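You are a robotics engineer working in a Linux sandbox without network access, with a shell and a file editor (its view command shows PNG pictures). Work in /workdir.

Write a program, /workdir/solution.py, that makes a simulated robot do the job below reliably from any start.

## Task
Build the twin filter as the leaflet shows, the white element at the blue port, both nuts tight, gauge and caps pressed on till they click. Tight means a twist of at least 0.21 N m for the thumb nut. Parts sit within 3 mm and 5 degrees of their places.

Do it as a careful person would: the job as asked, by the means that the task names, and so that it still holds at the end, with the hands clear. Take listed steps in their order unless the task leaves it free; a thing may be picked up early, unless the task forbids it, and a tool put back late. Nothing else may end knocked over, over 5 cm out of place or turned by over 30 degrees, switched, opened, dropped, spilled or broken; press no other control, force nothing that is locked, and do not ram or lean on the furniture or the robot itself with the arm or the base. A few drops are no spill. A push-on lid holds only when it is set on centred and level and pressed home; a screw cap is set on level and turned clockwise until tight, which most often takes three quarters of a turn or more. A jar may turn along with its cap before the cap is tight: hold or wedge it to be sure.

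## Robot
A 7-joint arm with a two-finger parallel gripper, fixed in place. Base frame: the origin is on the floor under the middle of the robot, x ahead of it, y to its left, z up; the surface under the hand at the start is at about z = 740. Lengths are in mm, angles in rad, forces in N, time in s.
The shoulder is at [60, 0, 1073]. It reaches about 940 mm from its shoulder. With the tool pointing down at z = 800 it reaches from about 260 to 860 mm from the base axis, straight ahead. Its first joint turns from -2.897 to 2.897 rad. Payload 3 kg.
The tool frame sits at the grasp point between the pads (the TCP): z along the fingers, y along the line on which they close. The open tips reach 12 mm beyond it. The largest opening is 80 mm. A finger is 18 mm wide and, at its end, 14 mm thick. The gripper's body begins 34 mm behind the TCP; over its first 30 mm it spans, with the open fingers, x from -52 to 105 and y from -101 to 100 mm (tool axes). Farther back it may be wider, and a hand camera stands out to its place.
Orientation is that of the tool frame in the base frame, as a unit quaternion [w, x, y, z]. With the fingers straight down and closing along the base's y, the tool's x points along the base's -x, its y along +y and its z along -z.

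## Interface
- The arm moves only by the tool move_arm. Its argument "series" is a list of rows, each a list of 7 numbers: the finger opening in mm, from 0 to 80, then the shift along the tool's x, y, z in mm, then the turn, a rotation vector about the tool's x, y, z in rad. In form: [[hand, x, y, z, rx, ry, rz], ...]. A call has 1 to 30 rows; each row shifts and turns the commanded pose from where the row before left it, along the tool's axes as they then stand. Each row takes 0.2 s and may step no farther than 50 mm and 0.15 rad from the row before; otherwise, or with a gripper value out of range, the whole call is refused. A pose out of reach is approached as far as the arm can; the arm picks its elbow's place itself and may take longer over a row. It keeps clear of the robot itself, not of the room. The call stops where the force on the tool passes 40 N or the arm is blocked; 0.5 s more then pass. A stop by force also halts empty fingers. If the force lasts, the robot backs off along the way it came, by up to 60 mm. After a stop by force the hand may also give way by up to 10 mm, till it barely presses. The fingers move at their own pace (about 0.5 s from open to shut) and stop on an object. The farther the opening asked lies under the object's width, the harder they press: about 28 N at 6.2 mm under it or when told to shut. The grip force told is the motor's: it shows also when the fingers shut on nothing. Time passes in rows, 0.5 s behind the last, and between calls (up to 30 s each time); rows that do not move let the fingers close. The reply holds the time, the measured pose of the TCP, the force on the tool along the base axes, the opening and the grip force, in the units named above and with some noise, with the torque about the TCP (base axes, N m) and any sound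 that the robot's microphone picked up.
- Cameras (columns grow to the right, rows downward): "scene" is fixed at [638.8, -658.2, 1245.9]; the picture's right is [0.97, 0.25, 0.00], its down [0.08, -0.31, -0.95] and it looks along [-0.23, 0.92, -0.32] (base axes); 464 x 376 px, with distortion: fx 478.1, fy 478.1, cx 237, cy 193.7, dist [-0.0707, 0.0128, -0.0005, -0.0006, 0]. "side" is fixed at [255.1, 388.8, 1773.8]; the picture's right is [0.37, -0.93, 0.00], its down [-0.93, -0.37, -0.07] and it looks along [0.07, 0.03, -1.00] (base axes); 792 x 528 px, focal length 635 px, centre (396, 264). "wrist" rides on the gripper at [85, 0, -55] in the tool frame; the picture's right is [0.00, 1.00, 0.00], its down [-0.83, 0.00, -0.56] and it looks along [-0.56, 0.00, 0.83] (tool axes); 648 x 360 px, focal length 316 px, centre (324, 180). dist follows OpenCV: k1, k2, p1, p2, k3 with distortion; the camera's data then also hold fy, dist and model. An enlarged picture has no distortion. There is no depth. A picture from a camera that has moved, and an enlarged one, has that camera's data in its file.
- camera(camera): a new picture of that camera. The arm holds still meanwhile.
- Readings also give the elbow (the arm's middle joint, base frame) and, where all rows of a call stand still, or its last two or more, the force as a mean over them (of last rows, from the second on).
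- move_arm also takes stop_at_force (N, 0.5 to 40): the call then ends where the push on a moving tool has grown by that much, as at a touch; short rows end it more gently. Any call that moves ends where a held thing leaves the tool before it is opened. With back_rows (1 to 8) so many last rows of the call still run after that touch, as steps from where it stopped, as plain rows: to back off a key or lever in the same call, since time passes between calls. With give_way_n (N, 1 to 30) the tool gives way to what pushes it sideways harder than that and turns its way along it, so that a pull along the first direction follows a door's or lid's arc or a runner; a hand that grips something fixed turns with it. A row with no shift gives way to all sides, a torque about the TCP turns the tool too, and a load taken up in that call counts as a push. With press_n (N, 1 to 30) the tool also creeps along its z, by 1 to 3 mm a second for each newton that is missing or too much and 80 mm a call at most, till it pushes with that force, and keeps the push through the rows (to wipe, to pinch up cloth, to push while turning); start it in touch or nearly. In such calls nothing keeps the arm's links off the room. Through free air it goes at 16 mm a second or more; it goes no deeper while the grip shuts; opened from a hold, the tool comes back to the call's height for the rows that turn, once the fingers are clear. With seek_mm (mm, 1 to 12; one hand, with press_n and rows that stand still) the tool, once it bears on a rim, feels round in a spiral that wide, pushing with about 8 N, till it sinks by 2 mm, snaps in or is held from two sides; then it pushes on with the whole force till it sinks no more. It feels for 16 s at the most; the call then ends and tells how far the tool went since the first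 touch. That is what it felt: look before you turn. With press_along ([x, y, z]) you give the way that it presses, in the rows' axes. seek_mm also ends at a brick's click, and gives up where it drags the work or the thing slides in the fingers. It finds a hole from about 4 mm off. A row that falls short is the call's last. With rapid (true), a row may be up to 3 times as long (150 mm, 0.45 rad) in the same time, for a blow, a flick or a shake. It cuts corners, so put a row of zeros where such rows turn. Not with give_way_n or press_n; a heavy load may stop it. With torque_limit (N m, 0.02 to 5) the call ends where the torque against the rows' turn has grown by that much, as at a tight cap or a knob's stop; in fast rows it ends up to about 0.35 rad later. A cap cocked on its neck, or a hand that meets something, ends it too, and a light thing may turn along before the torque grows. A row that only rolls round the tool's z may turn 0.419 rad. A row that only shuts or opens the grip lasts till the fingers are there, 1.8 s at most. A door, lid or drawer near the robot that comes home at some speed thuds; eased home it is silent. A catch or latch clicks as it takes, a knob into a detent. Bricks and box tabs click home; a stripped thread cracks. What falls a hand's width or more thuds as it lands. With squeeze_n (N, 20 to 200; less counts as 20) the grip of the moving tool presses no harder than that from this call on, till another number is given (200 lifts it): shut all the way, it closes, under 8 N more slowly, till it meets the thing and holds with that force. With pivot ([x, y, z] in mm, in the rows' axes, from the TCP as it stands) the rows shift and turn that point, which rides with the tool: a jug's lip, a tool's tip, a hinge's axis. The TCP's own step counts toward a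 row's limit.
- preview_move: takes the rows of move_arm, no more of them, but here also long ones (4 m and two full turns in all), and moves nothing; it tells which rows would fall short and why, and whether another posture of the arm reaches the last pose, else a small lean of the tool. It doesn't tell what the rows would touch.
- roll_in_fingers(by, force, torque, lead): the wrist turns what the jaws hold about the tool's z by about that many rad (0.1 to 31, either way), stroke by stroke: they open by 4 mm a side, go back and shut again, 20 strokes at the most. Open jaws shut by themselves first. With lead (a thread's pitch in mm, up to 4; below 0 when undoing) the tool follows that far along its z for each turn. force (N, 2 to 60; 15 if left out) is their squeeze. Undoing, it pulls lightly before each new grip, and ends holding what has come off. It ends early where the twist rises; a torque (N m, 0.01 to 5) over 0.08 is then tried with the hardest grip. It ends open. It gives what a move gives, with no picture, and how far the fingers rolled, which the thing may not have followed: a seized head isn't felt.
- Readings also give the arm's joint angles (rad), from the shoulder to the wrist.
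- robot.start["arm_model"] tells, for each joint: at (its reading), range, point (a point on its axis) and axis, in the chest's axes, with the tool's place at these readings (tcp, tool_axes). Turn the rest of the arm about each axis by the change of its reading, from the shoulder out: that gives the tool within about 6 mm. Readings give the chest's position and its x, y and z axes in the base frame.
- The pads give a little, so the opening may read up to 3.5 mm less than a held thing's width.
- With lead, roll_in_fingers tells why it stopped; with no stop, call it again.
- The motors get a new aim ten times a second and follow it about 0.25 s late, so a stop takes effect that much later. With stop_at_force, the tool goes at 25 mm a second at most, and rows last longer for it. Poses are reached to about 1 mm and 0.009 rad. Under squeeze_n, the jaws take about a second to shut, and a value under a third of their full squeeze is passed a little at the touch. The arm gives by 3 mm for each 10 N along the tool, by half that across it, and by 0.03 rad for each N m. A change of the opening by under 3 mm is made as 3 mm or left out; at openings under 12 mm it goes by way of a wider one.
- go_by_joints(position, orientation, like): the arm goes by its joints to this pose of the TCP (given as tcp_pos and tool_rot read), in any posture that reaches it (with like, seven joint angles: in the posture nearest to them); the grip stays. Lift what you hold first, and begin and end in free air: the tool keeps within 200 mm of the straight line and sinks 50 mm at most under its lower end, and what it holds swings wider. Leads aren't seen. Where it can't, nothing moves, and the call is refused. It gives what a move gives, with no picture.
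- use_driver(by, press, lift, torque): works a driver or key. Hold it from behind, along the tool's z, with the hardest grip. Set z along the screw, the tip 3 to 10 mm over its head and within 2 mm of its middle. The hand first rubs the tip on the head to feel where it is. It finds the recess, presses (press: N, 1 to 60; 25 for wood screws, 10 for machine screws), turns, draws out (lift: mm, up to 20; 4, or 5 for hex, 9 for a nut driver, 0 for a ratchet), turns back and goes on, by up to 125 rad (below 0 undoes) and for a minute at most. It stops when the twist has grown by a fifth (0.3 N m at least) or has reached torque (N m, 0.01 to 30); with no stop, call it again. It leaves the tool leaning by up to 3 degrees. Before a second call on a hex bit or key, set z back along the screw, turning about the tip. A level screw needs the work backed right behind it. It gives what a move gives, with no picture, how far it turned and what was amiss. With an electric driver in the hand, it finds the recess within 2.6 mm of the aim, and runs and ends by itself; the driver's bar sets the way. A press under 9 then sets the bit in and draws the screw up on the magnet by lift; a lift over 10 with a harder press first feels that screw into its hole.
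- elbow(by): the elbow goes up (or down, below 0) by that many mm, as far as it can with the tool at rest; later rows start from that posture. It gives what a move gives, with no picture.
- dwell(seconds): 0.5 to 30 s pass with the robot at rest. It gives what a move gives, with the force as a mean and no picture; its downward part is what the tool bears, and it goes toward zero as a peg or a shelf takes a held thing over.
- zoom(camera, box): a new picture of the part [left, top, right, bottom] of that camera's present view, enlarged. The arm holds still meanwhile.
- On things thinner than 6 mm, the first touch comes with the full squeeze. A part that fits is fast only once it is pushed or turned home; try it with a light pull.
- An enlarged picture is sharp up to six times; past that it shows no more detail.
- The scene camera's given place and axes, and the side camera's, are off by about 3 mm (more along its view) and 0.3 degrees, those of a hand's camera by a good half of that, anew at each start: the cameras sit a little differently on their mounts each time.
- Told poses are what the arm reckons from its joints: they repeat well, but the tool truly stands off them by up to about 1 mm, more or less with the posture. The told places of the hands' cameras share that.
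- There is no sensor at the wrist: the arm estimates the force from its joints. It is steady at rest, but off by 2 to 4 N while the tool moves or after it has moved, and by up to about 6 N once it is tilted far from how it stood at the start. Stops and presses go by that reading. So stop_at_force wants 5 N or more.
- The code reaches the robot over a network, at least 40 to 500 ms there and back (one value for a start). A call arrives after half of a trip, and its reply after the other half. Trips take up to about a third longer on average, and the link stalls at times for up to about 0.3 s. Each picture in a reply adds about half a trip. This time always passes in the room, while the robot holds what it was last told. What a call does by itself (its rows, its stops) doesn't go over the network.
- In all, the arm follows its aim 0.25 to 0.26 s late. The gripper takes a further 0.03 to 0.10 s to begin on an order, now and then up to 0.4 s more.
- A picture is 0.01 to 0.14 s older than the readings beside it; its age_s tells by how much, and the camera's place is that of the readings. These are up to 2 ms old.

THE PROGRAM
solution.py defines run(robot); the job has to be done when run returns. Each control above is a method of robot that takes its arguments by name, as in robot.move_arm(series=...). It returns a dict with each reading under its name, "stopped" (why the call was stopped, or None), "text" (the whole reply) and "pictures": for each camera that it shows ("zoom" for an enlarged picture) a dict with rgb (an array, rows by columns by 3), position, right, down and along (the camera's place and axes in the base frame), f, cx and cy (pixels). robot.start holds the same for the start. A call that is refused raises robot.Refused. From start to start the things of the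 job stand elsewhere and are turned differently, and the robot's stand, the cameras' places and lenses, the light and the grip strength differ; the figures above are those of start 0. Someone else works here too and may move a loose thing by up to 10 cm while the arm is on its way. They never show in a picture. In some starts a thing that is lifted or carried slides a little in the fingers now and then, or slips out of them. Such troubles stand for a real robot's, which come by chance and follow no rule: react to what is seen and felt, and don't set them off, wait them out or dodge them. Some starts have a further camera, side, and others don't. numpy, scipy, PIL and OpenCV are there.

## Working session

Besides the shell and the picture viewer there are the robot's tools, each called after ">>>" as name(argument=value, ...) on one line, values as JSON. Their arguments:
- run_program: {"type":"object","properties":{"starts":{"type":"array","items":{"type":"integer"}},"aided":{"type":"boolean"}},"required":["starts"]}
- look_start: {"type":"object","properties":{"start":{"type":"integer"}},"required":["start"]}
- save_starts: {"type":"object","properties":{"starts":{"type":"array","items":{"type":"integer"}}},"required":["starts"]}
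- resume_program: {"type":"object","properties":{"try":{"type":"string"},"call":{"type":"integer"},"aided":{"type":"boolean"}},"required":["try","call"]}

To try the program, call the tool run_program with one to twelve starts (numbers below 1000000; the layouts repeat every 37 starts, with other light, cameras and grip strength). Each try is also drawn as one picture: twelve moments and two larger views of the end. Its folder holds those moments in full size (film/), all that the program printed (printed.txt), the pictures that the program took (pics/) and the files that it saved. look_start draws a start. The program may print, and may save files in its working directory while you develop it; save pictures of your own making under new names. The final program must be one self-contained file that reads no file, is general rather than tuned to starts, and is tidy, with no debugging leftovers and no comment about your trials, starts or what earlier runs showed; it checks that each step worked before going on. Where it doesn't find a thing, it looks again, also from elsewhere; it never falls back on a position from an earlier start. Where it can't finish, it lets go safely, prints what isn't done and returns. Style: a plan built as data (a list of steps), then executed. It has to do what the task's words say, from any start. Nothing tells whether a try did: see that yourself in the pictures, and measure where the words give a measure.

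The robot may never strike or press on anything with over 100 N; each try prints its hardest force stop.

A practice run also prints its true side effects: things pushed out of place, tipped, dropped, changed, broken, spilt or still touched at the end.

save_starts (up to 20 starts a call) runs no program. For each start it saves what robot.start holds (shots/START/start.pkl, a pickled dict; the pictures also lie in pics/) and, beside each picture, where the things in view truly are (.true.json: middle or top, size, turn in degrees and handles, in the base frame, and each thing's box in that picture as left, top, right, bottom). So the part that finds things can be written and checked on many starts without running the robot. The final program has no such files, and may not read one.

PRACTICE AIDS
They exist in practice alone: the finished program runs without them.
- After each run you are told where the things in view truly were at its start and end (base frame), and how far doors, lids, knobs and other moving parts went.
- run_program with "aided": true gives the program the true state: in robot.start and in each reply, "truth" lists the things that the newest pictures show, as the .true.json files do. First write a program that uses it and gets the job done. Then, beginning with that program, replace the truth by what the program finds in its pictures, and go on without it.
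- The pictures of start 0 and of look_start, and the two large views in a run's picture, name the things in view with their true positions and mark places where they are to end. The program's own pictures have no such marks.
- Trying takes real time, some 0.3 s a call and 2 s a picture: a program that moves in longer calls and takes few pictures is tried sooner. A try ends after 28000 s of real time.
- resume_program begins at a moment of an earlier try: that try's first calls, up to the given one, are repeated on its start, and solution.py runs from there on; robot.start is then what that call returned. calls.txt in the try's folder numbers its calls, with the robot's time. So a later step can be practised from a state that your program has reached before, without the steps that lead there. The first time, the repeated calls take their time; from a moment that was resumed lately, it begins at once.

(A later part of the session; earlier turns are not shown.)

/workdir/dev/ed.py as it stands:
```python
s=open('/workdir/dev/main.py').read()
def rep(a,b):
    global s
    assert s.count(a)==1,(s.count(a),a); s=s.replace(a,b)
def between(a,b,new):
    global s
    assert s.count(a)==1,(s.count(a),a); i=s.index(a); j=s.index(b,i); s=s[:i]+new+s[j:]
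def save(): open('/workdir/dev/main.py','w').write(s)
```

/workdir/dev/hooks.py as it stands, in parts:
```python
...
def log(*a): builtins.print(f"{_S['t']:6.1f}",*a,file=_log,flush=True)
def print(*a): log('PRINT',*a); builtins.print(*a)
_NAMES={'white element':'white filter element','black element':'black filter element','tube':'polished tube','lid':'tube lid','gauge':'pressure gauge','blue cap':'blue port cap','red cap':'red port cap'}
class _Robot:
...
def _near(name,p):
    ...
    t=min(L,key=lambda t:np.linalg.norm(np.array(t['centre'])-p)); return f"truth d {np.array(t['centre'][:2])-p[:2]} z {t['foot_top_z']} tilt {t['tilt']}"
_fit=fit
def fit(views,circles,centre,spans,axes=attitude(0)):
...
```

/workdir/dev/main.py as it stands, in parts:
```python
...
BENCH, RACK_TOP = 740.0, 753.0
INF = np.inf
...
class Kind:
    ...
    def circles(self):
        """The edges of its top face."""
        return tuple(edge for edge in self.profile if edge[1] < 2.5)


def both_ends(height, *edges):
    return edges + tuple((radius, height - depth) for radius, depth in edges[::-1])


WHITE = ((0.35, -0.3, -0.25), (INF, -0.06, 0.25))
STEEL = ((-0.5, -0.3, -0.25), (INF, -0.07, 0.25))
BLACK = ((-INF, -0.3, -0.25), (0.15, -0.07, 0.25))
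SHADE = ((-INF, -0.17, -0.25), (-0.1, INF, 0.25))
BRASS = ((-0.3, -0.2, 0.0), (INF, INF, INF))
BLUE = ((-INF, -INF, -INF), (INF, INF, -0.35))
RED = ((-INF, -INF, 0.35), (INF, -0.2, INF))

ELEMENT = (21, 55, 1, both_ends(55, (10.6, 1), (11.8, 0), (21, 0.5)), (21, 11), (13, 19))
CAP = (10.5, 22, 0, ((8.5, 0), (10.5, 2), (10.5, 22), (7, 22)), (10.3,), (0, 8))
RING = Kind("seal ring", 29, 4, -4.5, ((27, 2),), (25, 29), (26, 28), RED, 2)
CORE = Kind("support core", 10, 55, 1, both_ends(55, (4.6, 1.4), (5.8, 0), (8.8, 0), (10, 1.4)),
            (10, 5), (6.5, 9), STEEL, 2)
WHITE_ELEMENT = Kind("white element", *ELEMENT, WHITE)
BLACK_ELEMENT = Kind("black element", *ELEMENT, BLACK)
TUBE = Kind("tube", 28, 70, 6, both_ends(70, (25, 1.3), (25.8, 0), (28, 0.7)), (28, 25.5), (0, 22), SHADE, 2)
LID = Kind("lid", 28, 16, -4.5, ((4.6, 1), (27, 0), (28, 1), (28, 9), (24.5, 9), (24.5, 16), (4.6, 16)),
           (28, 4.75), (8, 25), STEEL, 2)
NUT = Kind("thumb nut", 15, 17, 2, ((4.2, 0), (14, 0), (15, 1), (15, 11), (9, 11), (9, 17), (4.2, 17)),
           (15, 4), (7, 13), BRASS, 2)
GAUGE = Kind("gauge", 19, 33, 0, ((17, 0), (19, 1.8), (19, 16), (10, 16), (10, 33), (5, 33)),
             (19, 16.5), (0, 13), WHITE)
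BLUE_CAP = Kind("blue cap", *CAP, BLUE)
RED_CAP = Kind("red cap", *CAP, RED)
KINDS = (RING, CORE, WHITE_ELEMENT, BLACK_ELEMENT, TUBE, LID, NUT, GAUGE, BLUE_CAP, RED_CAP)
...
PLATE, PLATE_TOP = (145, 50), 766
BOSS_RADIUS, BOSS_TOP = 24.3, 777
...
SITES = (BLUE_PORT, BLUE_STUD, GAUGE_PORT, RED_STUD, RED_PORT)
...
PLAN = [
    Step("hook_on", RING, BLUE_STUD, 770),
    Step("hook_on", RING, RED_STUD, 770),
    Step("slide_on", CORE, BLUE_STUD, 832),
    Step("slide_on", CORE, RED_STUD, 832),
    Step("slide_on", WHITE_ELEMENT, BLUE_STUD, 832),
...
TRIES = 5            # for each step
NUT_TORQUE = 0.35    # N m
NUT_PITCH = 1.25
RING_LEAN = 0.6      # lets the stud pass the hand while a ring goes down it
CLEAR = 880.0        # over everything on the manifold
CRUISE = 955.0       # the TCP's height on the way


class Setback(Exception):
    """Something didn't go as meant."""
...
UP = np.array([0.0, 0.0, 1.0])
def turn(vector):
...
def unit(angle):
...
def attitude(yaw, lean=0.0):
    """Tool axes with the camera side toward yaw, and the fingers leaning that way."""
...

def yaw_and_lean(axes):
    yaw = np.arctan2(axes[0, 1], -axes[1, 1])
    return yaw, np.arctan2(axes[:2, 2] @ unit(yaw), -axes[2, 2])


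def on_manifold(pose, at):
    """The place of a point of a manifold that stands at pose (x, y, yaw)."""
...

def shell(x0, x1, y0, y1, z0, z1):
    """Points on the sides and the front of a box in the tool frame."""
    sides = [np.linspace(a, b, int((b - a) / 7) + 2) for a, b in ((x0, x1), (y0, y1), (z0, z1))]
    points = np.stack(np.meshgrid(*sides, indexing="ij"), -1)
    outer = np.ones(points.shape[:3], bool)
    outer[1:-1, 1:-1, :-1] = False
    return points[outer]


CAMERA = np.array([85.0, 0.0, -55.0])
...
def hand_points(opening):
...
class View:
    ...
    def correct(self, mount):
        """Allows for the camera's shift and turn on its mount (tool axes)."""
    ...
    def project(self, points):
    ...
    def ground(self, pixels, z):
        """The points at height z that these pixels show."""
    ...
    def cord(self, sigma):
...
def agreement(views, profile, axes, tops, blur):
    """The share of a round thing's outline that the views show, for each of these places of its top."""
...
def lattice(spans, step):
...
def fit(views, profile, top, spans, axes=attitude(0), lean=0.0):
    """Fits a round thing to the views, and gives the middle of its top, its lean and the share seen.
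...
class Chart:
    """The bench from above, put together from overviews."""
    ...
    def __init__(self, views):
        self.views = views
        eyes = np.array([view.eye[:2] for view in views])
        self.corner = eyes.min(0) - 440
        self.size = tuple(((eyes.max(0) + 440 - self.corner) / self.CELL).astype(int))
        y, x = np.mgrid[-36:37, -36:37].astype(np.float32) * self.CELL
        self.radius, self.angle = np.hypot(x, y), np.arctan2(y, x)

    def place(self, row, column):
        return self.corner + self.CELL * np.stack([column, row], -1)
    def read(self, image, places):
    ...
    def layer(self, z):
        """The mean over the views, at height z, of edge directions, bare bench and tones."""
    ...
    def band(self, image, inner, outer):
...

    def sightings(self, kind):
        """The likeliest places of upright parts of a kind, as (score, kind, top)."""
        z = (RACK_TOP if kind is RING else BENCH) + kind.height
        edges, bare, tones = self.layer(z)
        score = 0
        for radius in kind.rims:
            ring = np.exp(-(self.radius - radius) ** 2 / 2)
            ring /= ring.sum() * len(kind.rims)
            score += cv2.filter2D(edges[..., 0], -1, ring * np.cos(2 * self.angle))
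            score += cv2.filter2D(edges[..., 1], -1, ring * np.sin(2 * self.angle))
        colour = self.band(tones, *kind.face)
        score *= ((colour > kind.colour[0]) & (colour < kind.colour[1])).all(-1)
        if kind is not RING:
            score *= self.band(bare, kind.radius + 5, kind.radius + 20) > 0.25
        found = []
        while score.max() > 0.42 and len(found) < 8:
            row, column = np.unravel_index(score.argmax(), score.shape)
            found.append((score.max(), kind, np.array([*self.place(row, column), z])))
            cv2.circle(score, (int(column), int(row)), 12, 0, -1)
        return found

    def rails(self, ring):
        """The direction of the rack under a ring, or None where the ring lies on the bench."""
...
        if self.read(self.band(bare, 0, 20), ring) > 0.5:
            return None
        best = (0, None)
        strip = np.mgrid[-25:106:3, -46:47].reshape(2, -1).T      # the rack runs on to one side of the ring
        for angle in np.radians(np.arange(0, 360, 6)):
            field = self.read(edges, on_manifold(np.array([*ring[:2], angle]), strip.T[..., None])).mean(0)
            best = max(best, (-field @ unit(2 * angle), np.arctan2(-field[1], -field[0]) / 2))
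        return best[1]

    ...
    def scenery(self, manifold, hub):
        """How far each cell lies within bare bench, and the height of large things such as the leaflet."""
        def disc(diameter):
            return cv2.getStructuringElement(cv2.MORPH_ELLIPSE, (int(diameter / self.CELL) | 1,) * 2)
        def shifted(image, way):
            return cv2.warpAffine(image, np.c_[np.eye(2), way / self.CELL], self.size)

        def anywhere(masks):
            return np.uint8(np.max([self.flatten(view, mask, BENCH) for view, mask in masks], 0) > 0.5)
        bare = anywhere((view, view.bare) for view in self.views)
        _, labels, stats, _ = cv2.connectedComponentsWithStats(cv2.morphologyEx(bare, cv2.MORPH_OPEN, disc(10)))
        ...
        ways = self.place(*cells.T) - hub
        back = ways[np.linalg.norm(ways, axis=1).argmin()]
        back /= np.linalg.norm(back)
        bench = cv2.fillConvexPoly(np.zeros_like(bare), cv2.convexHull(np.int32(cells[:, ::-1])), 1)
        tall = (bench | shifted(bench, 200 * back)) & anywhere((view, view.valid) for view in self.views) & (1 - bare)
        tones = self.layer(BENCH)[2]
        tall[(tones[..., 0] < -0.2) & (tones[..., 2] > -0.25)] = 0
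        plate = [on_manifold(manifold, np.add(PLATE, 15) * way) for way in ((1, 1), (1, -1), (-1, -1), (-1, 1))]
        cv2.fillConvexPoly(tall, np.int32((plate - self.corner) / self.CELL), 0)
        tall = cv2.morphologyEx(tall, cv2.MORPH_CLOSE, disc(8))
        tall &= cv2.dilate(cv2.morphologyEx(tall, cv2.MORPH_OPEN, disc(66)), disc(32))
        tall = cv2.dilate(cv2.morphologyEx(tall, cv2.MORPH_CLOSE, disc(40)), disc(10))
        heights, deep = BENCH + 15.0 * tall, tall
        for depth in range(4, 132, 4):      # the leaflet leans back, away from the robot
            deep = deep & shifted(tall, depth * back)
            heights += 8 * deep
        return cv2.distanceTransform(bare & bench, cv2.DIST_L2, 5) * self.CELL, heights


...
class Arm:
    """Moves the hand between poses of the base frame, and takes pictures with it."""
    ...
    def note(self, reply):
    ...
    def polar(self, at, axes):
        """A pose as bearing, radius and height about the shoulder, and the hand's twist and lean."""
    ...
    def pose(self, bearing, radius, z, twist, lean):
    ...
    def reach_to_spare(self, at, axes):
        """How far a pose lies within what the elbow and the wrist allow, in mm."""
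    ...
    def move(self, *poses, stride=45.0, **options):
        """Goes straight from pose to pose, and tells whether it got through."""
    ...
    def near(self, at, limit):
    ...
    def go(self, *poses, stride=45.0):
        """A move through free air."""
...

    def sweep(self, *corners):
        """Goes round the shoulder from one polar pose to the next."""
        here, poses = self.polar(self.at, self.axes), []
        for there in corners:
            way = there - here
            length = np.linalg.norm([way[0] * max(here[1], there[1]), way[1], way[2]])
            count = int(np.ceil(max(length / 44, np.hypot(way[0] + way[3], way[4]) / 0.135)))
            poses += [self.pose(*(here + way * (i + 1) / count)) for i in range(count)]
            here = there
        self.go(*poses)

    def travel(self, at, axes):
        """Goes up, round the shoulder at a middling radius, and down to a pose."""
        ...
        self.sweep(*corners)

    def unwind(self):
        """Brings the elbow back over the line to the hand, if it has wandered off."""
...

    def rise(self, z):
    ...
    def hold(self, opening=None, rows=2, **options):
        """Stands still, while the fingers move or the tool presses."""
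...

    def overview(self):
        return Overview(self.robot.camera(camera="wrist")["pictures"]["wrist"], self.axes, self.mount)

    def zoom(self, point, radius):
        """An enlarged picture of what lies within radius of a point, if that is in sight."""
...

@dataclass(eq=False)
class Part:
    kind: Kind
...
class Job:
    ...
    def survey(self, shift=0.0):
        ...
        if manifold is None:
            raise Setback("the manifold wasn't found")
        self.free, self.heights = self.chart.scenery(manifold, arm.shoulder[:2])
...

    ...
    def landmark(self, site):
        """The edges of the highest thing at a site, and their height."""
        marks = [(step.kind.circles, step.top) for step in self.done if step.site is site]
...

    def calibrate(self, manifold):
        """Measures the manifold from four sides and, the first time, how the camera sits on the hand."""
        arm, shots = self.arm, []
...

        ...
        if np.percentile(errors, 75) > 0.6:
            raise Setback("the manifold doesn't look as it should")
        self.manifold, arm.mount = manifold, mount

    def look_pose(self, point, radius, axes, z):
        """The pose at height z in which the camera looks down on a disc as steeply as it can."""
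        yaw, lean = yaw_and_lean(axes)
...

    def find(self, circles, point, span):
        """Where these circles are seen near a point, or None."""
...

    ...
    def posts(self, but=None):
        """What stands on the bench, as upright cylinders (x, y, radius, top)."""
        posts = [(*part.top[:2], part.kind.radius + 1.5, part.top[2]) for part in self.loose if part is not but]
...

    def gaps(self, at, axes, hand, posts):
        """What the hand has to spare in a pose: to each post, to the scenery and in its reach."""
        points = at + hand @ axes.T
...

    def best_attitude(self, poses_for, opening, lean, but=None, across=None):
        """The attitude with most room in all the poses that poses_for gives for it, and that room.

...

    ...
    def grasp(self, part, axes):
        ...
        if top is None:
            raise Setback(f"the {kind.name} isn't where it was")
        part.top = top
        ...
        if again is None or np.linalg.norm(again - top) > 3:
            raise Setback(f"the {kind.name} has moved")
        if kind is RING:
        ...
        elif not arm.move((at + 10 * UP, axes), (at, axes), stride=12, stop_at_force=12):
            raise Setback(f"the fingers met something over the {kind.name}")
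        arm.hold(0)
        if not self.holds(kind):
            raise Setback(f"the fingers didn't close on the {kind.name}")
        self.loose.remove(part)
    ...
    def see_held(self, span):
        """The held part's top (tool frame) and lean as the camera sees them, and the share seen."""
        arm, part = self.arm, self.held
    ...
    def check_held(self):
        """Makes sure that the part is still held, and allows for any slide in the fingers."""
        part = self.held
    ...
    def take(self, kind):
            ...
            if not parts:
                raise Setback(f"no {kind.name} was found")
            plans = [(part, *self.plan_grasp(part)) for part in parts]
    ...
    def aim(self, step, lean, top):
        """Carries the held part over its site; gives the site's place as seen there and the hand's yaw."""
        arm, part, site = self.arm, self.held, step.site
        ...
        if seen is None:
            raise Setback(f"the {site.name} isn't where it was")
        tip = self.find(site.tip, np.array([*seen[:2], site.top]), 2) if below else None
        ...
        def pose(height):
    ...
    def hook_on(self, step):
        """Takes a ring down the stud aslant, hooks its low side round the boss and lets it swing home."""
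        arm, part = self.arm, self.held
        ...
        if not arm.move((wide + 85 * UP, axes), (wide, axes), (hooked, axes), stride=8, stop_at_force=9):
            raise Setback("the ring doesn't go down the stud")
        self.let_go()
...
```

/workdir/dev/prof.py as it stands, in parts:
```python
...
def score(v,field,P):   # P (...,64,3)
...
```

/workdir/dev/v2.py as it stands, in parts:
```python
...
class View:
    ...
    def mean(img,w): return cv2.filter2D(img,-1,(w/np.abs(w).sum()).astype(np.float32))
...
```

```bash
cd /workdir/dev; cat > e11.py <<'E'
from ed import *
import ed
rep('''        return tuple(edge for edge in self.profile if edge[1] < 2.5)
''','''        return tuple(edge for edge in self.profile if edge[1] < 2.5)

    @property
    def width(self):
        """What the fingers close on: a ring is taken by its cord."""
        return self.height if self is RING else 2 * self.radius

    @property
    def reversible(self):
        return self.profile == both_ends(self.height, *self.circles)

    def drop(self, tilt):
        """How far its lowest point lies under the middle of its top face."""
        return max(depth * np.cos(tilt) + radius * abs(np.sin(tilt))
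                   for radius, depth in (*self.profile, (0, self.height)))
''')
rep('''def shell(''','''def on_plate(pose, places):
    ways = (places[..., :2] - pose[:2]) @ np.array([unit(pose[2]), unit(pose[2] + np.pi / 2)]).T
    return (np.abs(ways) < PLATE).all(-1)


def shell(''')
rep('''    def sightings(self, kind):
        """The likeliest places of upright parts of a kind, as (score, kind, top)."""
        z = (RACK_TOP if kind is RING else BENCH) + kind.height
''','''    def peaks(self, score, least, apart):
        """The highest scores that lie so far apart, with their places."""
        found = []
        while score.max() > least and len(found) < 8:
            row, column = np.unravel_index(score.argmax(), score.shape)
            found.append((score.max(), self.place(row, column)))
            cv2.circle(score, (int(column), int(row)), int(apart / self.CELL), 0, -1)
        return found

    def sightings(self, kind, floor):
        """The likeliest places of upright parts of a kind, as (score, kind, top)."""
        z = floor + kind.height
''')
between('''        found = []
        while score.max() > 0.42''','    def rails(','''        return [(value, kind, np.array([*place, z])) for value, place in self.peaks(score, 0.42, 18)]

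''')
rep('''        """The direction of the rack under a ring, or None where the ring lies on the bench."""
        edges, bare, _ = self.layer(RACK_TOP - 5)
        if self.read(self.band(bare, 0, 20), ring) > 0.5:
            return None
''','''        """The direction of the rack under a ring."""
        edges = self.layer(RACK_TOP - 5)[0]
''')
rep('''        """How far each cell lies within bare bench, and the height of large things such as the leaflet."""
''','''        """Maps the bare bench, what covers it off the manifold, and large things such as the leaflet."""
''')
rep('''        cv2.fillConvexPoly(tall, np.int32((plate - self.corner) / self.CELL), 0)
''','''        self.covered = cv2.erode(bench, disc(20)) & (1 - bare)
        for mask in (tall, self.covered):
            cv2.fillConvexPoly(mask, np.int32((plate - self.corner) / self.CELL), 0)
''')
rep('''        heights, deep = BENCH + 15.0 * tall, tall
''','''        self.heights, deep = BENCH + 15.0 * tall, tall
''')
rep('''            heights += 8 * deep
        return cv2.distanceTransform(bare & bench, cv2.DIST_L2, 5) * self.CELL, heights
''','''            self.heights += 8 * deep
        self.free = cv2.distanceTransform(bare & bench, cv2.DIST_L2, 5) * self.CELL

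    def leftovers(self, parts, known=np.zeros((0, 2))):
        """The covered places that are neither these parts nor near the known places."""
        mask = np.zeros_like(self.covered)
        mask[tuple(np.clip(np.int32((known - self.corner) / self.CELL), 0, np.subtract(self.size, 1)).T[::-1])] = 1
        mask = cv2.dilate(mask, None, iterations=3)
        for part in parts:
            cv2.circle(mask, np.int32((part.middle[:2] - self.corner) / self.CELL).tolist(),
                       int((part.kind.radius + 8) / self.CELL), 1, -1)
        return self.covered & (1 - mask)
''')
rep('''        self.radius, self.angle = np.hypot(x, y), np.arctan2(y, x)
''','''        self.radius, self.angle = np.hypot(x, y), np.arctan2(y, x)
        self.free = self.covered = self.heights = None
''')
rep('''    def sweep(self, *corners):''','''    def sweep(self, *corners, stride=44):''')
rep("max(length / 44,","max(length / stride,")
between('    def travel(self','    def unwind','''    def travel(self, at, axes, z=CRUISE, stride=44):
        """Goes up, round the shoulder at a middling radius, and down to a pose."""
        here, there = self.polar(self.at, self.axes), self.polar(at, axes)
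        corners = np.array([here, here, there, there, there])
        corners[:4, 2] = np.maximum(corners[:4, 2], z)
        if abs(here[0] - there[0]) > 0.1:
            corners[1:3, 1] = np.clip(corners[1:3, 1], 380, 620)
        self.sweep(*corners, stride=stride)

''')
rep('''    def overview(self):''','''    def press(self, force, rows, **options):
        self.hold(rows=rows, press_n=force, press_along=[float(v) for v in -UP @ self.axes], **options)

    def roll(self, by, lead, **options):
        self.note(self.robot.roll_in_fingers(by=by, lead=lead, **options))
        self.aimed = self.axes

    def overview(self):''')
i=ed.s.index('@dataclass(eq=False)\nclass Part')
ed.s=ed.s[:i]+open('job.py').read()
save()
E
cat > job.py <<'E'
@dataclass(eq=False)
class Part:
    """A loose part."""
    kind: Kind
    top: np.ndarray           # the middle of its top face
    tilt: float = 0.0         # from upright
    heading: float = None     # the way to its top if it lies, or the way of the rails under a ring

    @property
    def axes(self):
        return attitude(self.heading or 0.0, -self.tilt)

    @property
    def middle(self):
        return self.top + self.axes[:, 2] * self.kind.height / 2

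    def reversed(self):
        return Part(self.kind, 2 * self.middle - self.top, self.tilt, self.heading + np.pi)


@dataclass
class Hold:
    """A part in the fingers."""
    kind: Kind
    top: np.ndarray           # the middle of its top face, in the tool frame
    lean: float               # the hand's lean at which it is upright
    seen: tuple = None        # how the camera last saw it


class Job:
    FOUND = 0.38     # the share of an outline that counts as seeing it

    def __init__(self, robot):
        self.arm = Arm(robot)
        self.done = []           # steps
        self.loose = []          # parts
        self.held = None
        self.manifold = None     # its pose
        self.chart = None
        self.clutter = None      # the places that are covered by things other than parts
        self.setbacks = 0        # in the present step
        self.at_site = False     # whether the step's part may be on its site
        self.random = np.random.default_rng(0)

    # -------------------------------------------------------------- finding things

    def look_over_bench(self):
        """Overviews of the whole bench; after setbacks they are taken from other places."""
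        arm, views = self.arm, []
        arm.opening = 0
        arm.unwind()
        start = arm.polar(arm.at, arm.axes)
        arm.sweep(np.array([*start[:2], max(start[2], CRUISE), *start[3:]]),
                  np.array([start[0], 570, 1110, *start[3:]]))
        ahead, seen, station = {0}, set(), 0
        while ahead:
            station = min(ahead, key=lambda k: abs(k - station) + 0.1 * k)
            seen.add(station)
            bearing = start[0] + 0.35 * (station - 0.4 * self.setbacks % 1)
            arm.sweep(np.array([bearing, 570, 1110, np.pi / 2, 0.6]))
            views.append(arm.overview())
            bench = views[-1].ground(np.argwhere(views[-1].bare[::4, ::4])[:, ::-1] * 4.0, BENCH)
            ways = (bench - arm.shoulder)[:, :2] @ [1, 1j] / np.exp(1j * bearing)
            for side, beyond in ((-1, 0.25), (1, -0.05)):       # the fingers hide part of the second side
                goes_on = ((np.abs(ways) < 900) & (side * np.angle(ways) > beyond)).sum() > 300
                if abs(bearing + 0.35 * side) < 2.3 and (goes_on or not any(v.bare.mean() > 0.1 for v in views)):
                    ahead.add(station + side)
            ahead -= seen
        return views

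    def survey(self):
        """Finds the manifold and the loose parts."""
        lost_at, before = self.arm.at, self.loose
        chart = Chart(self.look_over_bench())
        manifold = chart.manifold()
        if manifold is None:
            raise Setback("the manifold wasn't found")
        chart.scenery(manifold, self.arm.shoulder[:2])
        if self.manifold is None or max(np.linalg.norm(self.tip(s, manifold) - self.tip(s)) for s in SITES) > 5:
            self.calibrate(manifold)
        self.chart, self.loose = chart, []
        sighted = self.sort_out()
        if self.clutter is None:
            self.loose = sighted
            if not self.missing():
                self.clutter = chart.place(*np.nonzero(chart.leftovers([p for p in sighted if p.kind is not RING])))
            return
        self.loose = [part for part in sighted if any(
            old.kind is part.kind and not old.tilt and np.linalg.norm(old.top - part.top) < 7 for old in before)]
        for kind in self.missing():
            self.search(kind, [part.top for part in sighted if part.kind is kind and part not in self.loose], lost_at)

    def missing(self):
        """The kind of each part that is neither fitted nor found."""
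        known = [thing.kind for thing in self.done + self.loose]
        return [kind for kind in KINDS for _ in range(kind.count - known.count(kind))]

    def sort_out(self):
        """Gives each spot off the manifold to the missing part that fits it best, if that stands upright."""
        missing, parts = self.missing(), []
        sightings = [one for kind in KINDS if kind in missing
                     for floor in ((RACK_TOP, BENCH) if kind is RING else (BENCH,))
                     for one in self.chart.sightings(kind, floor)]
        for _, kind, top in sorted(sightings, key=lambda one: -one[0]):
            taken = any(np.linalg.norm((top - part.top)[:2]) < 0.8 * (kind.radius + part.kind.radius) for part in parts)
            if kind in missing and not taken and not on_plate(self.manifold, top):
                missing.remove(kind)
                parts.append(Part(kind, top, 0.0, self.chart.rails(top) if kind is RING and top[2] > RACK_TOP else None))
        return parts

    def search(self, kind, sightings, lost_at):
        """Looks for a part that has moved or fallen: at its sightings, at new things on the bench, on the plate."""
        def distance(spot):
            return np.linalg.norm(spot[:2] - lost_at[:2])
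        new = self.chart.band(np.float32(self.chart.leftovers(self.loose, self.clutter)), 0, 14)
        spots = sightings + sorted((place for _, place in self.chart.peaks(new, 0.2, 45)), key=distance)[:4]
        spots += sorted((on_manifold(self.manifold, (x, 0)) for x in (-108, -36, 36, 108)), key=distance)
        for spot in spots:
            if all(np.linalg.norm(spot[:2] - part.middle[:2]) > 12 for part in self.loose) and self.examine(kind, spot):
                return

    def look_round(self, place):
        """Brings the camera to four sides of a place in turn."""
        arm = self.arm
        bearing, radius = arm.polar(np.array([*place[:2], 0]), arm.axes)[:2]
        twists = (-1.5, 0.0, 1.57, 3.1)
        for twist in twists if arm.polar(arm.at, arm.axes)[3] < 0.8 else twists[::-1]:
            arm.travel(*arm.pose(bearing, np.clip(radius, 340, 690), CRUISE, twist, 0.0))
            yield

    def examine(self, kind, spot):
        """Works out whether and how a part of a kind rests near a spot, and notes it among the loose parts."""
        span = 50 if on_plate(self.manifold, spot) else 30
        spot = np.array([*spot[:2], BENCH + 20])
        views = [self.arm.zoom(spot, span + max(kind.radius, kind.height / 2) + 8) for _ in self.look_round(spot)]
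        views = [view for view in views if view]
        middles = spot + lattice((span, span, 0), 2.2)
        middles[:, 2] = np.where(on_plate(self.manifold, middles), PLATE_TOP, BENCH)
        ways = [(0.0, None)] + [(np.pi, None)] * (kind is not RING and not kind.reversible)
        ways += [(np.pi / 2, heading) for heading in np.arange(0, np.pi * (2 - kind.reversible), 0.1) if kind is not RING]
        guesses = []
        for tilt, heading in ways if views else ():
            axes = attitude(heading or 0.0, -tilt)
            tops = middles - axes[:, 2] * [1, 1, 0] * kind.height / 2 + kind.drop(tilt) * UP
            shares = agreement(views, kind.profile, axes, tops, 1.4)
            guesses.append((shares.max() + (tilt != np.pi / 2), Part(kind, tops[shares.argmax()], tilt, heading)))
        best = (self.FOUND - 0.1, None)
        for _, part in sorted(guesses, key=lambda guess: -guess[0])[:12]:
            part.top, _, share = fit(views, kind.profile, part.top, (2.4, 2.4, 0, 0),
                                     attitude(part.heading or 0.0), -part.tilt)
            if share > best[0] and all(np.linalg.norm(part.middle - other.middle) > 15 for other in self.loose):
                best = (share, part)
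        part = best[1]
        if part:
            self.loose.append(part)
        return part

    def tip(self, site, manifold=None):
        return np.array([*on_manifold(self.manifold if manifold is None else manifold, site.at), site.top])

    def landmark(self, site):
        """The edges of the highest thing at a site, and their height."""
        marks = [(step.kind.circles, step.top) for step in self.done if step.site is site]
        return max([(site.tip, site.top), *marks], key=lambda mark: mark[1])

    def calibrate(self, manifold):
        """Measures the manifold from four sides and, the first time, how the camera sits on the hand."""
        arm, shots = self.arm, []
        for _ in self.look_round(manifold):
            for site in SITES:
                circles, z = self.landmark(site)
                view = arm.zoom(np.array([*on_manifold(manifold, site.at), z]), max(circles)[0] + 15)
                shots += [(site, circles, z, view)] if view else []
        mount, firmness = arm.mount, 1 if self.manifold is None else 100
        for span in (8, 1.5):
            pixels = [view.project(fit([view], circles, np.array([*on_manifold(manifold, site.at), z]),
                                       (span, span, 0, 0))[0]) for site, circles, z, view in shots]

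            def misses(guess):
                errors = [(guess[3:] - arm.mount) * np.repeat([0.05, 30], 3) * firmness]
                for (site, _, z, view), pixel in zip(shots, pixels):
                    view.correct(guess[3:])
                    errors.append(view.ground(pixel, z)[:2] - on_manifold(guess[:3], site.at))
                return np.concatenate(errors)
            result = least_squares(misses, [*manifold, *mount], loss="soft_l1", f_scale=0.3,
                                   x_scale=[1, 1, 0.01, 1, 1, 1, 0.005, 0.005, 0.005])
            manifold, mount = result.x[:3], result.x[3:]
            errors = np.abs(misses(result.x))
        if np.percentile(errors, 75) > 0.6:
            raise Setback("the manifold doesn't look as it should")
        self.manifold, arm.mount = manifold, mount

    @staticmethod
    def look_pose(point, radius, axes, z):
        """The pose at height z in which the camera looks down on a disc as steeply as it can."""
        yaw, lean = yaw_and_lean(axes)
        camera = axes @ CAMERA
        aside = max(0.0, (z + camera[2] - point[2]) * np.tan(0.11 - lean) + radius + 8)
        return np.array([*(point[:2] + aside * unit(yaw) - camera[:2]), z]), axes

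    def find(self, circles, point, span, least=FOUND):
        """Where these circles are seen near a point, or None."""
        view = self.arm.zoom(point, max(circles)[0] + span + 5)
        if view is None:
            return None
        found, _, share = fit([view], circles, point, (span, span, 0, 0))
        return found if share > least else None

    # -------------------------------------------------------------- making room

    def posts(self, *but):
        """What stands on the bench, as upright cylinders (x, y, radius, top)."""
        posts = [(*part.middle[:2], part.kind.radius + 1.5 + part.kind.height / 2 * np.sin(part.tilt),
                  part.top[2] + part.kind.drop(np.pi - part.tilt)) for part in self.loose if part not in but]
        posts += [(*self.tip(site)[:2], site.radius, site.top) for site in SITES if site not in but]
        posts += [(*self.tip(step.site)[:2], step.kind.radius, step.top) for step in self.done]
        posts += [(*on_manifold(self.manifold, (x, y)), 20, PLATE_TOP)
                  for x in np.linspace(-128, 128, 12) for y in (-32, 0, 32)]
        return np.array(posts)

    def gaps(self, at, axes, hand, posts):
        """What the hand has to spare in a pose: to each post, to the scenery and in its reach."""
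        points = at + hand @ axes.T
        aside = np.linalg.norm(points[:, None, :2] - posts[:, :2], axis=2) - posts[:, 2]
        above = points[:, None, 2] - posts[:, 3]
        gaps = np.where((aside > 0) & (above > 0), np.hypot(aside, above), np.maximum(aside, above))
        heights = self.chart.read(self.chart.heights, points)
        over = (points[:, 2] - heights) * np.where(heights > BENCH, 0.5, 4.0)
        return [*gaps.min(0), over.min(), self.arm.reach_to_spare(at, axes)]

    def best_attitude(self, poses_for, opening, attitudes, posts):
        """The attitude with most room in all the poses that poses_for gives for it, and that room."""
        arm, hand = self.arm, hand_points(opening)
        place = poses_for(attitudes[0])[0][0]
        posts = posts[(np.linalg.norm(posts[:, :2] - place[:2], axis=1) < 240) | (posts[:, 3] > PLATE_TOP)]
        now = arm.polar(arm.at, arm.axes)[3]
        options = []
        for axes in attitudes:
            poses = poses_for(axes)
            twists = [arm.polar(*pose)[3] for pose in poses]
            if arm.TWISTS[0] < min(twists) and max(twists) < arm.TWISTS[1]:
                gaps = np.min([self.gaps(*pose, hand, posts) for pose in poses], 0)
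                over_scenery = (self.chart.read(self.chart.heights, poses[0][0] + hand @ axes.T) > BENCH).mean()
                cost = (np.maximum(12 - gaps, 0) ** 2).sum() + 30 * over_scenery + abs(twists[0] - now)
                options.append((cost + 3 * self.setbacks * self.random.random(), gaps.min(), axes))
        _, room, axes = min(options, key=lambda option: option[0], default=(INF, -INF, attitudes[0]))
        return axes, room

    # -------------------------------------------------------------- taking a part

    @staticmethod
    def grasp_place(part, axes):
        kind = part.kind
        if not part.tilt:
            return part.top - axes @ [0, 26.8 * (kind is RING), -kind.grip]
        at = part.top + part.axes[:, 2] * min(10, kind.height / 3)
        return np.array([*at[:2], max(at[2], part.top[2] - kind.drop(part.tilt) + 16.5)])

    def plan_grasp(self, part, site=None):
        """The attitude in which to take a part, and a merit; a fallen part is taken so that it can be stood up."""
        def poses_for(axes):
            at = self.grasp_place(part, axes)
            last = (at + 125 * UP, axes) if part.tilt else self.look_pose(part.top, part.kind.radius, axes, LOOK)
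            return (at, axes), (np.array([*at[:2], max(at[2], 860)]), axes), last
        if not part.tilt:
            choices = [all_round(lean) for lean in (0.0, 0.35, 0.55, 0.75)]
            if part.heading is not None:
                choices.insert(0, [attitude(part.heading + side) for side in (np.pi / 2, -np.pi / 2)])
        elif part.heading is None:
            choices = [all_round(lean) for lean in (-0.5, -0.3, 0.0, 0.4, 0.75)]
        else:
            choices = [[attitude(part.heading, -0.5 * share), attitude(part.heading + np.pi, 0.8 * share)]
                       for share in (1, 0.6, 0, -0.6)]
        plans = []
        for rank, attitudes in enumerate(choices):
            axes, room = self.best_attitude(poses_for, part.kind.width + 12, attitudes, self.posts(part, site))
            plans.append((axes, min(room, 14) - 8 * rank if room > 1 else room - 100))
            if room > 3:
                break
        return max(plans, key=lambda plan: plan[1])

    def close_in(self, part, axes):
        """Comes down over an upright part, measuring its place on the way."""
        arm, kind = self.arm, part.kind
        arm.travel(*self.look_pose(part.top, kind.radius, axes, LOOK))
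        top = self.find(kind.circles, part.top, 8)
        if top is None:
            raise Setback(f"the {kind.name} isn't where it was")
        part.top = top
        at = self.grasp_place(part, axes)
        arm.go((np.array([*at[:2], LOOK]), axes), (np.array([*at[:2], top[2] + 26]), axes), stride=35)
        again = self.find(kind.circles, top, 4, 0.3)
        if again is None or np.linalg.norm(again - top) > 3:
            raise Setback(f"the {kind.name} has moved")

    def grasp(self, part, axes):
        arm, kind = self.arm, part.kind
        arm.unwind()
        arm.opening = kind.width + 12
        if part.tilt:
            arm.travel(self.grasp_place(part, axes) + 70 * UP, axes)
        else:
            self.close_in(part, axes)
        at = self.grasp_place(part, axes)
        if kind is RING:
            arm.go((at + 9 * UP, axes), stride=15)
            arm.move((at, axes), stride=1.5, stop_at_force=5)
        elif not arm.move((at + 10 * UP, axes), (at, axes), stride=12, stop_at_force=12):
            raise Setback(f"the fingers met something over the {kind.name}")
        arm.hold(0)
        self.loose = [other for other in self.loose if np.linalg.norm(other.middle - part.middle) > 1]
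        if not self.holds(kind):
            raise Setback(f"the fingers didn't close on the {kind.name}")
        top, (yaw, lean) = (part.top - arm.at) @ arm.axes, yaw_and_lean(arm.axes)
        top[1] = 26.8 * (kind is RING)
        forward = part.heading is None or np.cos(yaw - part.heading) > 0
        self.held = Hold(kind, top, lean + (part.tilt if forward else -part.tilt))
        if not part.tilt:
            self.held.seen = self.see_held(3)

    def holds(self, kind):
        return 1.5 < self.arm.gap < 7 if kind is RING else -3.8 < self.arm.gap - kind.width < 1.5

    def see_held(self, span):
        """The held part's top (tool frame) and lean as the camera sees them, and the share seen."""
        arm, held = self.arm, self.held
        axes, top = arm.axes @ turn([0, -held.lean, 0]), arm.at + arm.axes @ held.top
        view = arm.zoom(top + axes[:, 2] * held.kind.height / 3, held.kind.radius + held.kind.height / 4 + 10)
        spans = (span, 2.4, span, span) if held.kind is RING else (0, 0.8, span, span)
        top, tilt, share = fit([view], held.kind.profile, top, spans, axes)
        return (top - arm.at) @ arm.axes, held.lean - tilt, share

    def check_held(self):
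        """Makes sure that the part is still held, and allows for any slide in the fingers."""
        held = self.held
        if not self.holds(held.kind):
            raise Setback(f"the {held.kind.name} slipped out")
        if held.seen:
            top, lean, share = self.see_held(8)
            slide, tilt = top - held.seen[0], lean - held.seen[1]
            if share > 0.6 * held.seen[2] and (np.linalg.norm(slide) > 1.5 or abs(tilt) > 0.08):
                held.top, held.lean, held.seen = held.top + slide, held.lean + tilt, (top, lean, share)

    def let_go(self):
        self.arm.hold(self.held.kind.width + 9)
        self.held = None

    def depths(self, lean):
        """How far the held part and the hand reach under the TCP at a lean of the hand."""
        held, axes = self.held, attitude(0, lean)
        return (held.kind.drop(held.lean - lean) - (axes @ held.top)[2],
                -(hand_points(held.kind.width) @ axes[2]).min())

    def carry_height(self, lean):
        leans = np.linspace(yaw_and_lean(self.arm.axes)[1], lean, 5)
        return CLEAR + max(max(self.depths(one)) for one in leans)

    def free_spots(self):
        """Free spots on the bench that the hand reaches well, the best first."""
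        arm = self.arm
        spots = np.array([arm.pose(bearing, radius, BENCH, 0, 0)[0]
                          for bearing in np.arange(-2.0, 2.0, 0.04) for radius in range(440, 700, 20)])
        free = np.minimum(self.chart.read(self.chart.free, spots), 90)
        for post in self.posts():
            free = np.minimum(free, np.linalg.norm(spots[:, :2] - post[:2], axis=1) - post[2])
        merit = free - 0.05 * np.linalg.norm(spots - arm.at, axis=1) + 4 * self.setbacks * self.random.random(len(free))
        for _ in range(6):
            spot = spots[merit.argmax()]
            merit[np.linalg.norm(spots - spot, axis=1) < 50] = -INF
            yield spot

    def set_aside(self):
        """Stands the held part on a free spot, as upright as the bench lets the hand turn."""
        arm, held, kind = self.arm, self.held, self.held.kind
        lean = next((one for one in np.linspace(np.clip(held.lean, -0.8, 1.2), 0, 40)
                     if np.diff(self.depths(one))[0] < 2), 0.0)
        part_depth, hand_depth = self.depths(lean)
        plans = []
        for spot in self.free_spots():
            at = spot + max(part_depth, hand_depth + 2.5) * UP
            axes, room = self.best_attitude(lambda axes: [(at, axes), (at + 130 * UP, axes)], kind.width + 9,
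                                            all_round(lean), self.posts())
            plans.append((room, at, axes))
            if room > 6:
                break
        _, at, axes = max(plans, key=lambda plan: plan[0])
        arm.travel(at + 75 * UP, axes, self.carry_height(lean), CARRY_STRIDE)
        lowest = np.array([*at[:2], BENCH + max(part_depth - 4, hand_depth + 2.5)])
        if not arm.move((at + 12 * UP, axes), stride=8, stop_at_force=12) and not arm.near(at, 25):
            raise Setback(f"something is in the way of the {kind.name}")
        arm.move((lowest, axes), stride=2, stop_at_force=6)
        top = arm.at + arm.axes @ held.top
        self.let_go()
        arm.rise(LOOK)
        if held.seen:
            self.loose.append(Part(kind, np.array([*top[:2], BENCH + kind.height])))
        elif not self.examine(kind, at):
            raise Setback(f"the {kind.name} didn't stay where it was put")

    def take(self, kind):
        """Takes a part with the hand upright; one that can't be had so is first stood up or brought nearer."""
        for _ in range(6):
            parts = [part for part in self.loose if part.kind is kind]
            parts = [part for part in parts if part.tilt] or parts
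            parts += [part.reversed() for part in parts if part.tilt and kind.reversible]
            if not parts:
                raise Setback(f"no {kind.name} was found")
            part, axes, merit = max(((part, *self.plan_grasp(part)) for part in parts), key=lambda plan: plan[2])
            if merit < -106:
                break
            self.grasp(part, axes)
            if abs(self.held.lean) < 0.1:
                return
            self.set_aside()
        raise Setback(f"the {kind.name} can't be taken where it is")

    # -------------------------------------------------------------- fitting a part

    def aim(self, step, lean, top):
        """Carries the held part over its site; gives the site's place as seen there and the hand's yaw."""
        arm, held, site = self.arm, self.held, step.site
        z = self.carry_height(lean)
        below = [(done.kind.circles, done.top) for done in self.done if done.site is site and done.kind is not RING]
        circles, height = below[-1] if below else site.foot
        mark = np.array([*self.tip(site)[:2], height])

        def poses_for(axes):
            at = np.array([*mark[:2], top]) - axes @ held.top
            return (at, axes), self.look_pose(mark, max(circles)[0], axes, z)
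        axes, _ = self.best_attitude(poses_for, held.kind.width + 9, all_round(lean), self.posts(site))
        arm.travel(*poses_for(axes)[1], z, CARRY_STRIDE)
        self.at_site = True
        self.check_held()
        seen = self.find(circles, mark, 6, 0.28)
        if seen is None:
            raise Setback(f"the {site.name} isn't where it was")
        tip = self.find(site.tip, np.array([*seen[:2], site.top]), 2) if below else None
        tip = seen if tip is None else tip
        self.manifold[:2] += (tip - mark)[:2] / 2
        return (seen if step.kind in (WHITE_ELEMENT, BLACK_ELEMENT) else tip)[:2], yaw_and_lean(axes)[0]

    def bring(self, step):
        """Takes the step's part and holds it just over its site, or takes hold of it there."""
        arm = self.arm
        top = self.on_site(step) if self.at_site else None
        if top is not None:
            part = Part(step.kind, top)
            self.grasp(part, self.plan_grasp(part, step.site)[0])
            return
        self.take(step.kind)
        place, yaw = self.aim(step, self.held.lean, step.top)
        axes = attitude(yaw, self.held.lean)
        at = np.array([*place, step.site.top + step.kind.height + 7]) - axes @ self.held.top
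        arm.go((np.array([*at[:2], arm.at[2]]), axes), (at, axes), stride=25)

    def sink(self, step, top, slack):
        """Lowers the held part till its top is at this height, feeling for the way if need be."""
        arm, held = self.arm, self.held

        def short():
            return (arm.at + arm.axes @ held.top)[2] - top
        arm.move((arm.at - max(0, short() + 3) * UP, arm.aimed), stride=8, stop_at_force=9)
        for _ in range(3):
            if not self.holds(held.kind):
                raise Setback(f"the {held.kind.name} slipped out")
            if short() < slack:
                return
            arm.press(12, 4, seek_mm=3)
        if short() > slack:
            raise Setback(f"the {held.kind.name} doesn't go onto the {step.site.name}")

    def on_site(self, step):
        """The top of the step's part if that is seen on its site, from two places."""
        arm, kind = self.arm, step.kind
        top = np.array([*self.tip(step.site)[:2], step.top + 4])
        axes = attitude(yaw_and_lean(arm.axes)[0])
        arm.rise(LOOK + 20)
        views = []
        for at in (np.array([*top[:2], LOOK + 20]), self.look_pose(top, kind.radius, axes, LOOK + 20)[0]):
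            arm.travel(at, axes, LOOK + 20)
            views.append(arm.zoom(top, kind.radius + 12))
        seen, _, share = fit(views, kind.circles, top, (3, 3, 9, 0))
        return seen if share > 0.3 else None

    def check_home(self, step):
        top = self.on_site(step)
        if top is None or abs(top[2] - step.top) > (4.5 if step.kind is RING else 2.8):
            raise Setback(f"the {step.kind.name} isn't home")

    def hook_on(self, step):
        """Takes a ring down the stud aslant, hooks its low side round the boss and lets it swing home."""
        arm = self.arm
        if self.at_site and self.on_site(step) is not None:
            return
        self.take(RING)
        tilt = RING_LEAN - self.held.lean
        top = PLATE_TOP + 8.5 + 27 * np.sin(tilt)
        place, yaw = self.aim(step, RING_LEAN, top)
        axes = attitude(yaw, RING_LEAN)
        middle = self.held.top + [0, 0, 2]
        hooked = np.array([*(place - (BOSS_RADIUS + 2 - 27 * np.cos(tilt)) * unit(yaw)), top - 2]) - axes @ middle
        wide = hooked - [*(2 * unit(yaw)), 0]
        arm.go((np.array([*wide[:2], arm.at[2]]), axes), (wide + 95 * UP, axes), stride=25)
        if not arm.move((wide + 85 * UP, axes), (wide, axes), (hooked, axes), stride=8, stop_at_force=9):
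            raise Setback("the ring doesn't go down the stud")
        self.let_go()

    def slide_on(self, step):
        self.bring(step)
        self.sink(step, step.top, 1.8)
        self.let_go()

    def screw_on(self, step):
        arm = self.arm
        self.bring(step)
        self.sink(step, step.top + 8, 1.8)
        for _ in range(6):
            arm.roll(31, NUT_PITCH, torque=NUT_TORQUE)
            if arm.stopped:
                break
        tight = "torque" in str(arm.stopped)
        self.let_go()
        if not tight:
            raise Setback("the thumb nut doesn't get tight")

    def press_on(self, step):
        arm = self.arm
        self.bring(step)
        arm.sounds = ""
        self.sink(step, step.top, 6)
        for force in (25, 30):
            arm.press(force, 8)
            if arm.sounds:
                break
        clicked = bool(arm.sounds)
        self.let_go()
        if not clicked:
            raise Setback(f"the {step.kind.name} didn't click")

    # -------------------------------------------------------------- running the plan

    def free_hand(self):
        """Puts down what is still held, and lifts the hand clear."""
        arm = self.arm
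        if self.held and self.holds(self.held.kind):
            self.at_site = False
            self.set_aside()
        self.held = None
        arm.hold(min(80, arm.gap + 8))
        arm.rise(CRUISE)

    def perform(self, step):
        """Does a step and checks it; after a setback it takes stock and tries again."""
        self.at_site = False
        for self.setbacks in range(TRIES):
            try:
                if self.setbacks:
                    self.free_hand()
                    self.at_site = self.at_site and self.on_site(step) is not None
                if not self.at_site and (self.setbacks or self.clutter is None):
                    self.survey()
                getattr(self, step.action)(step)
                self.check_home(step)
                self.done.append(step)
                return True
            except Setback as setback:
                print(f"Setback: {setback}.")
        return False


def run(robot):
    job = Job(robot)
    for step in PLAN:
        if not job.perform(step):
            break
    try:
        job.free_hand()
    except Setback as setback:
        print(f"Setback: {setback}.")
    for step in PLAN[len(job.done):]:
        print(f"Not done: the {step.kind.name} on the {step.site.name}.")
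E
python e11.py; python - <<'E'
from ed import *
rep("CRUISE = 955.0       # the TCP's height on the way\n","LOOK = 895.0         # the TCP's height for a close look\nCRUISE = 955.0       # the empty hand's height on the way\nCARRY_STRIDE = 30    # per row, with a part in the fingers\n")
rep('''def yaw_and_lean''','''def all_round(lean):
    return [attitude(yaw, lean) for yaw in np.arange(0, 2 * np.pi, 0.07)]


def yaw_and_lean''')
save()
E
python -c "import main"; python -m pyflakes main.py 2>&1 | head; wc -l main.py
```

```text
python3.13: No module named pyflakes
1195 main.py
```

```bash
cd /workdir/dev; python - <<'E'
s=open('hooks.py').read()
i=s.index('_fit=fit'); 
s=s[:i]+'''def _pics(views,ext='.jpg'): return dict(pics=[{**v.picture,'rgb':cv2.imencode(ext,v.picture['rgb'],[1,93] if ext=='.jpg' else [])[1]} for v in views],tools=[v.tool_axes for v in views],mount=_S['job'].arm.mount,t=_S['t'])
_fit=fit
def fit(views,circles,centre,spans,axes=attitude(0),lean=0.0):
    out=_fit(views,circles,centre,spans,axes,lean); fr=traceback.extract_stack()[-2].name
    if fr=='examine': _S['ex']=views; _S['exs'].append((round(-lean,1),round(float(out[2]),2))); return out
    if fr in('<listcomp>','calibrate'): return out
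    log('   fit',fr,circles[0],'d',(out[0]-centre)@axes if fr=='see_held' else out[0]-centre,'tilt %.3f share %.2f'%out[1:])
    if KEEP: _S['fits'].append(dict(who=fr,circles=circles,centre=centre,spans=spans,axes=axes,out=out,**_pics(views)))
    return out
def _wrap(name,after):
    f=getattr(Job,name)
    def g(s,*a,**k):
        _S['job']=s
        if name=='perform': log('STEP #%d'%_S['n'],a[0].kind.name,a[0].site.name,_S.get('q'))
        if name=='examine': _S['exs']=[]; _S['ex']=[]
        t0=_time.process_time(); r=f(s,*a,**k); after(s,r,_time.process_time()-t0,*a); return r
    setattr(Job,name,g)
def _examined(s,r,dt,kind,spot):
    best={}
    for t,v in _S['exs']: best[t]=max(best.get(t,0),v)
    log('  EXAMINE',kind.name,spot[:2].round(),best,'->',r and (r.middle.round(1),round(r.tilt,2),r.heading and round(r.heading,2)),_near(kind.name,r.middle if r else np.array([*spot[:2],750])),'cpu %.0f'%dt)
    _S['fits'].append(dict(who='examine',kind=kind.name,spot=spot,manifold=s.manifold.copy(),truth=[t for t in _S['truth'] if t['name']==_NAMES.get(kind.name,kind.name)],**_pics(_S['ex']),
        **(dict(circles=kind.profile,axes=r.axes,out=(r.top,0,max(best.values()))) if r else {})))
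def _held(s):
    top=s.arm.at+s.arm.axes@s.held.top; mid=top+(s.arm.axes@turn([0,-s.held.lean,0]))[:,2]*s.held.kind.height/2
    return s.held.top,'lean %.2f'%s.held.lean,'top z %.1f'%top[2],_near(s.held.kind.name,mid)
_wrap('perform',lambda s,r,dt,*a:None)
_wrap('examine',_examined)
_wrap('survey',lambda s,r,dt,*a:(log('survey cpu %.1f'%dt,len(s.loose),[k.name for k in s.missing()]),KEEP and _S['fits'].append(dict(who='survey',**_pics(s.chart.views,'.png')))))
_wrap('calibrate',lambda s,r,dt,*a:log('cal',a[0],'->',s.manifold,s.arm.mount*[1,1,1,1e3,1e3,1e3],_near('filter manifold',np.array([*s.manifold[:2],800]))))
_wrap('best_attitude',lambda s,r,dt,*a:log('  att r/twist/lean',s.arm.polar(*a[0](r[0])[0])[[1,3,4]],'room %.1f'%r[1]))
_wrap('grasp',lambda s,r,dt,*a:log('  grasped',*_held(s)))
_wrap('check_held',lambda s,r,dt,*a:log('  held',*_held(s)))
_wrap('on_site',lambda s,r,dt,*a:log('  SITE',a[0].kind.name,r is not None and round(r[2]-a[0].top,1),_near(a[0].kind.name,np.array([*s.tip(a[0].site)[:2],a[0].top]))))
_run=run; KEEP=True
def run(robot):
    try: _run(_Robot(robot))
    except Exception: log(traceback.format_exc()); builtins.print('CRASH',traceback.format_exc()[-300:])
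    finally: KEEP and pickle.dump(_S['fits'],open('fits.pkl','wb'))
'''
open('hooks.py','w').write(s)
E
cat > t_topple.py <<'E'
def _topple(job,kind):
    arm=job.arm
    parts=[p for p in job.loose if p.kind is kind]; plans=[]
    for part in parts:
        def poses_for(axes):
            at=job.grasp_place(part,axes); return (at,axes),job.look_pose(part.top,kind.radius,axes,LOOK)
        for L in(-0.45,-0.3,0):
            axes,room=job.best_attitude(poses_for,kind.width+12,all_round(L),job.posts(part)); plans.append((min(room,3)-L,part,axes))
            if room>3: break
    _,part,axes=max(plans,key=lambda p:p[0]); job.grasp(part,axes)
    lean=min(1.15,job.held.lean+np.pi/2); pd,hd=job.depths(lean)
    spot=next(job.free_spots()); at=spot+(max(pd,hd+1)+2)*UP
    axes,room=job.best_attitude(lambda axes:[(at,axes)],kind.width+9,all_round(lean),job.posts())
    arm.travel(at+60*UP,axes,job.carry_height(lean),30); arm.go((at,axes),stride=10); job.let_go(); arm.rise(LOOK)
    log('TOPPLED',kind.name); return job.examine(kind,at)
def _run(robot):
    job=Job(robot); job.survey()
    x=int(round(job.manifold[0]))
    kinds=min({284:[CORE,NUT,BLACK_ELEMENT],358:[TUBE,LID,WHITE_ELEMENT],524:[GAUGE,BLUE_CAP],310:[RED_CAP,GAUGE,CORE]}.items(),key=lambda i:abs(i[0]-x))[1]
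    for kind in kinds:
        try:
            twins=[p for p in job.loose if p.kind is kind]
            part=_topple(job,kind)
            twins=[p for p in twins if p in job.loose]; job.loose=[p for p in job.loose if p not in twins]
            if part and part.tilt and not kind.reversible and part.heading is not None:
                log('FLIP'); p=part.reversed(); p.top=part.middle+(p.top-part.middle)
                axes,merit=job.plan_grasp(p); job.grasp(p,axes); job.set_aside()
            log('RECOVER'); job.take(kind); job.set_aside(); job.loose+=twins
        except Setback as e:
            print(kind.name,e)
            try: job.free_hand()
            except Setback as e: print(e)
E
cat main.py hooks.py t_topple.py > ../solution.py
```

```text
(no output)
```

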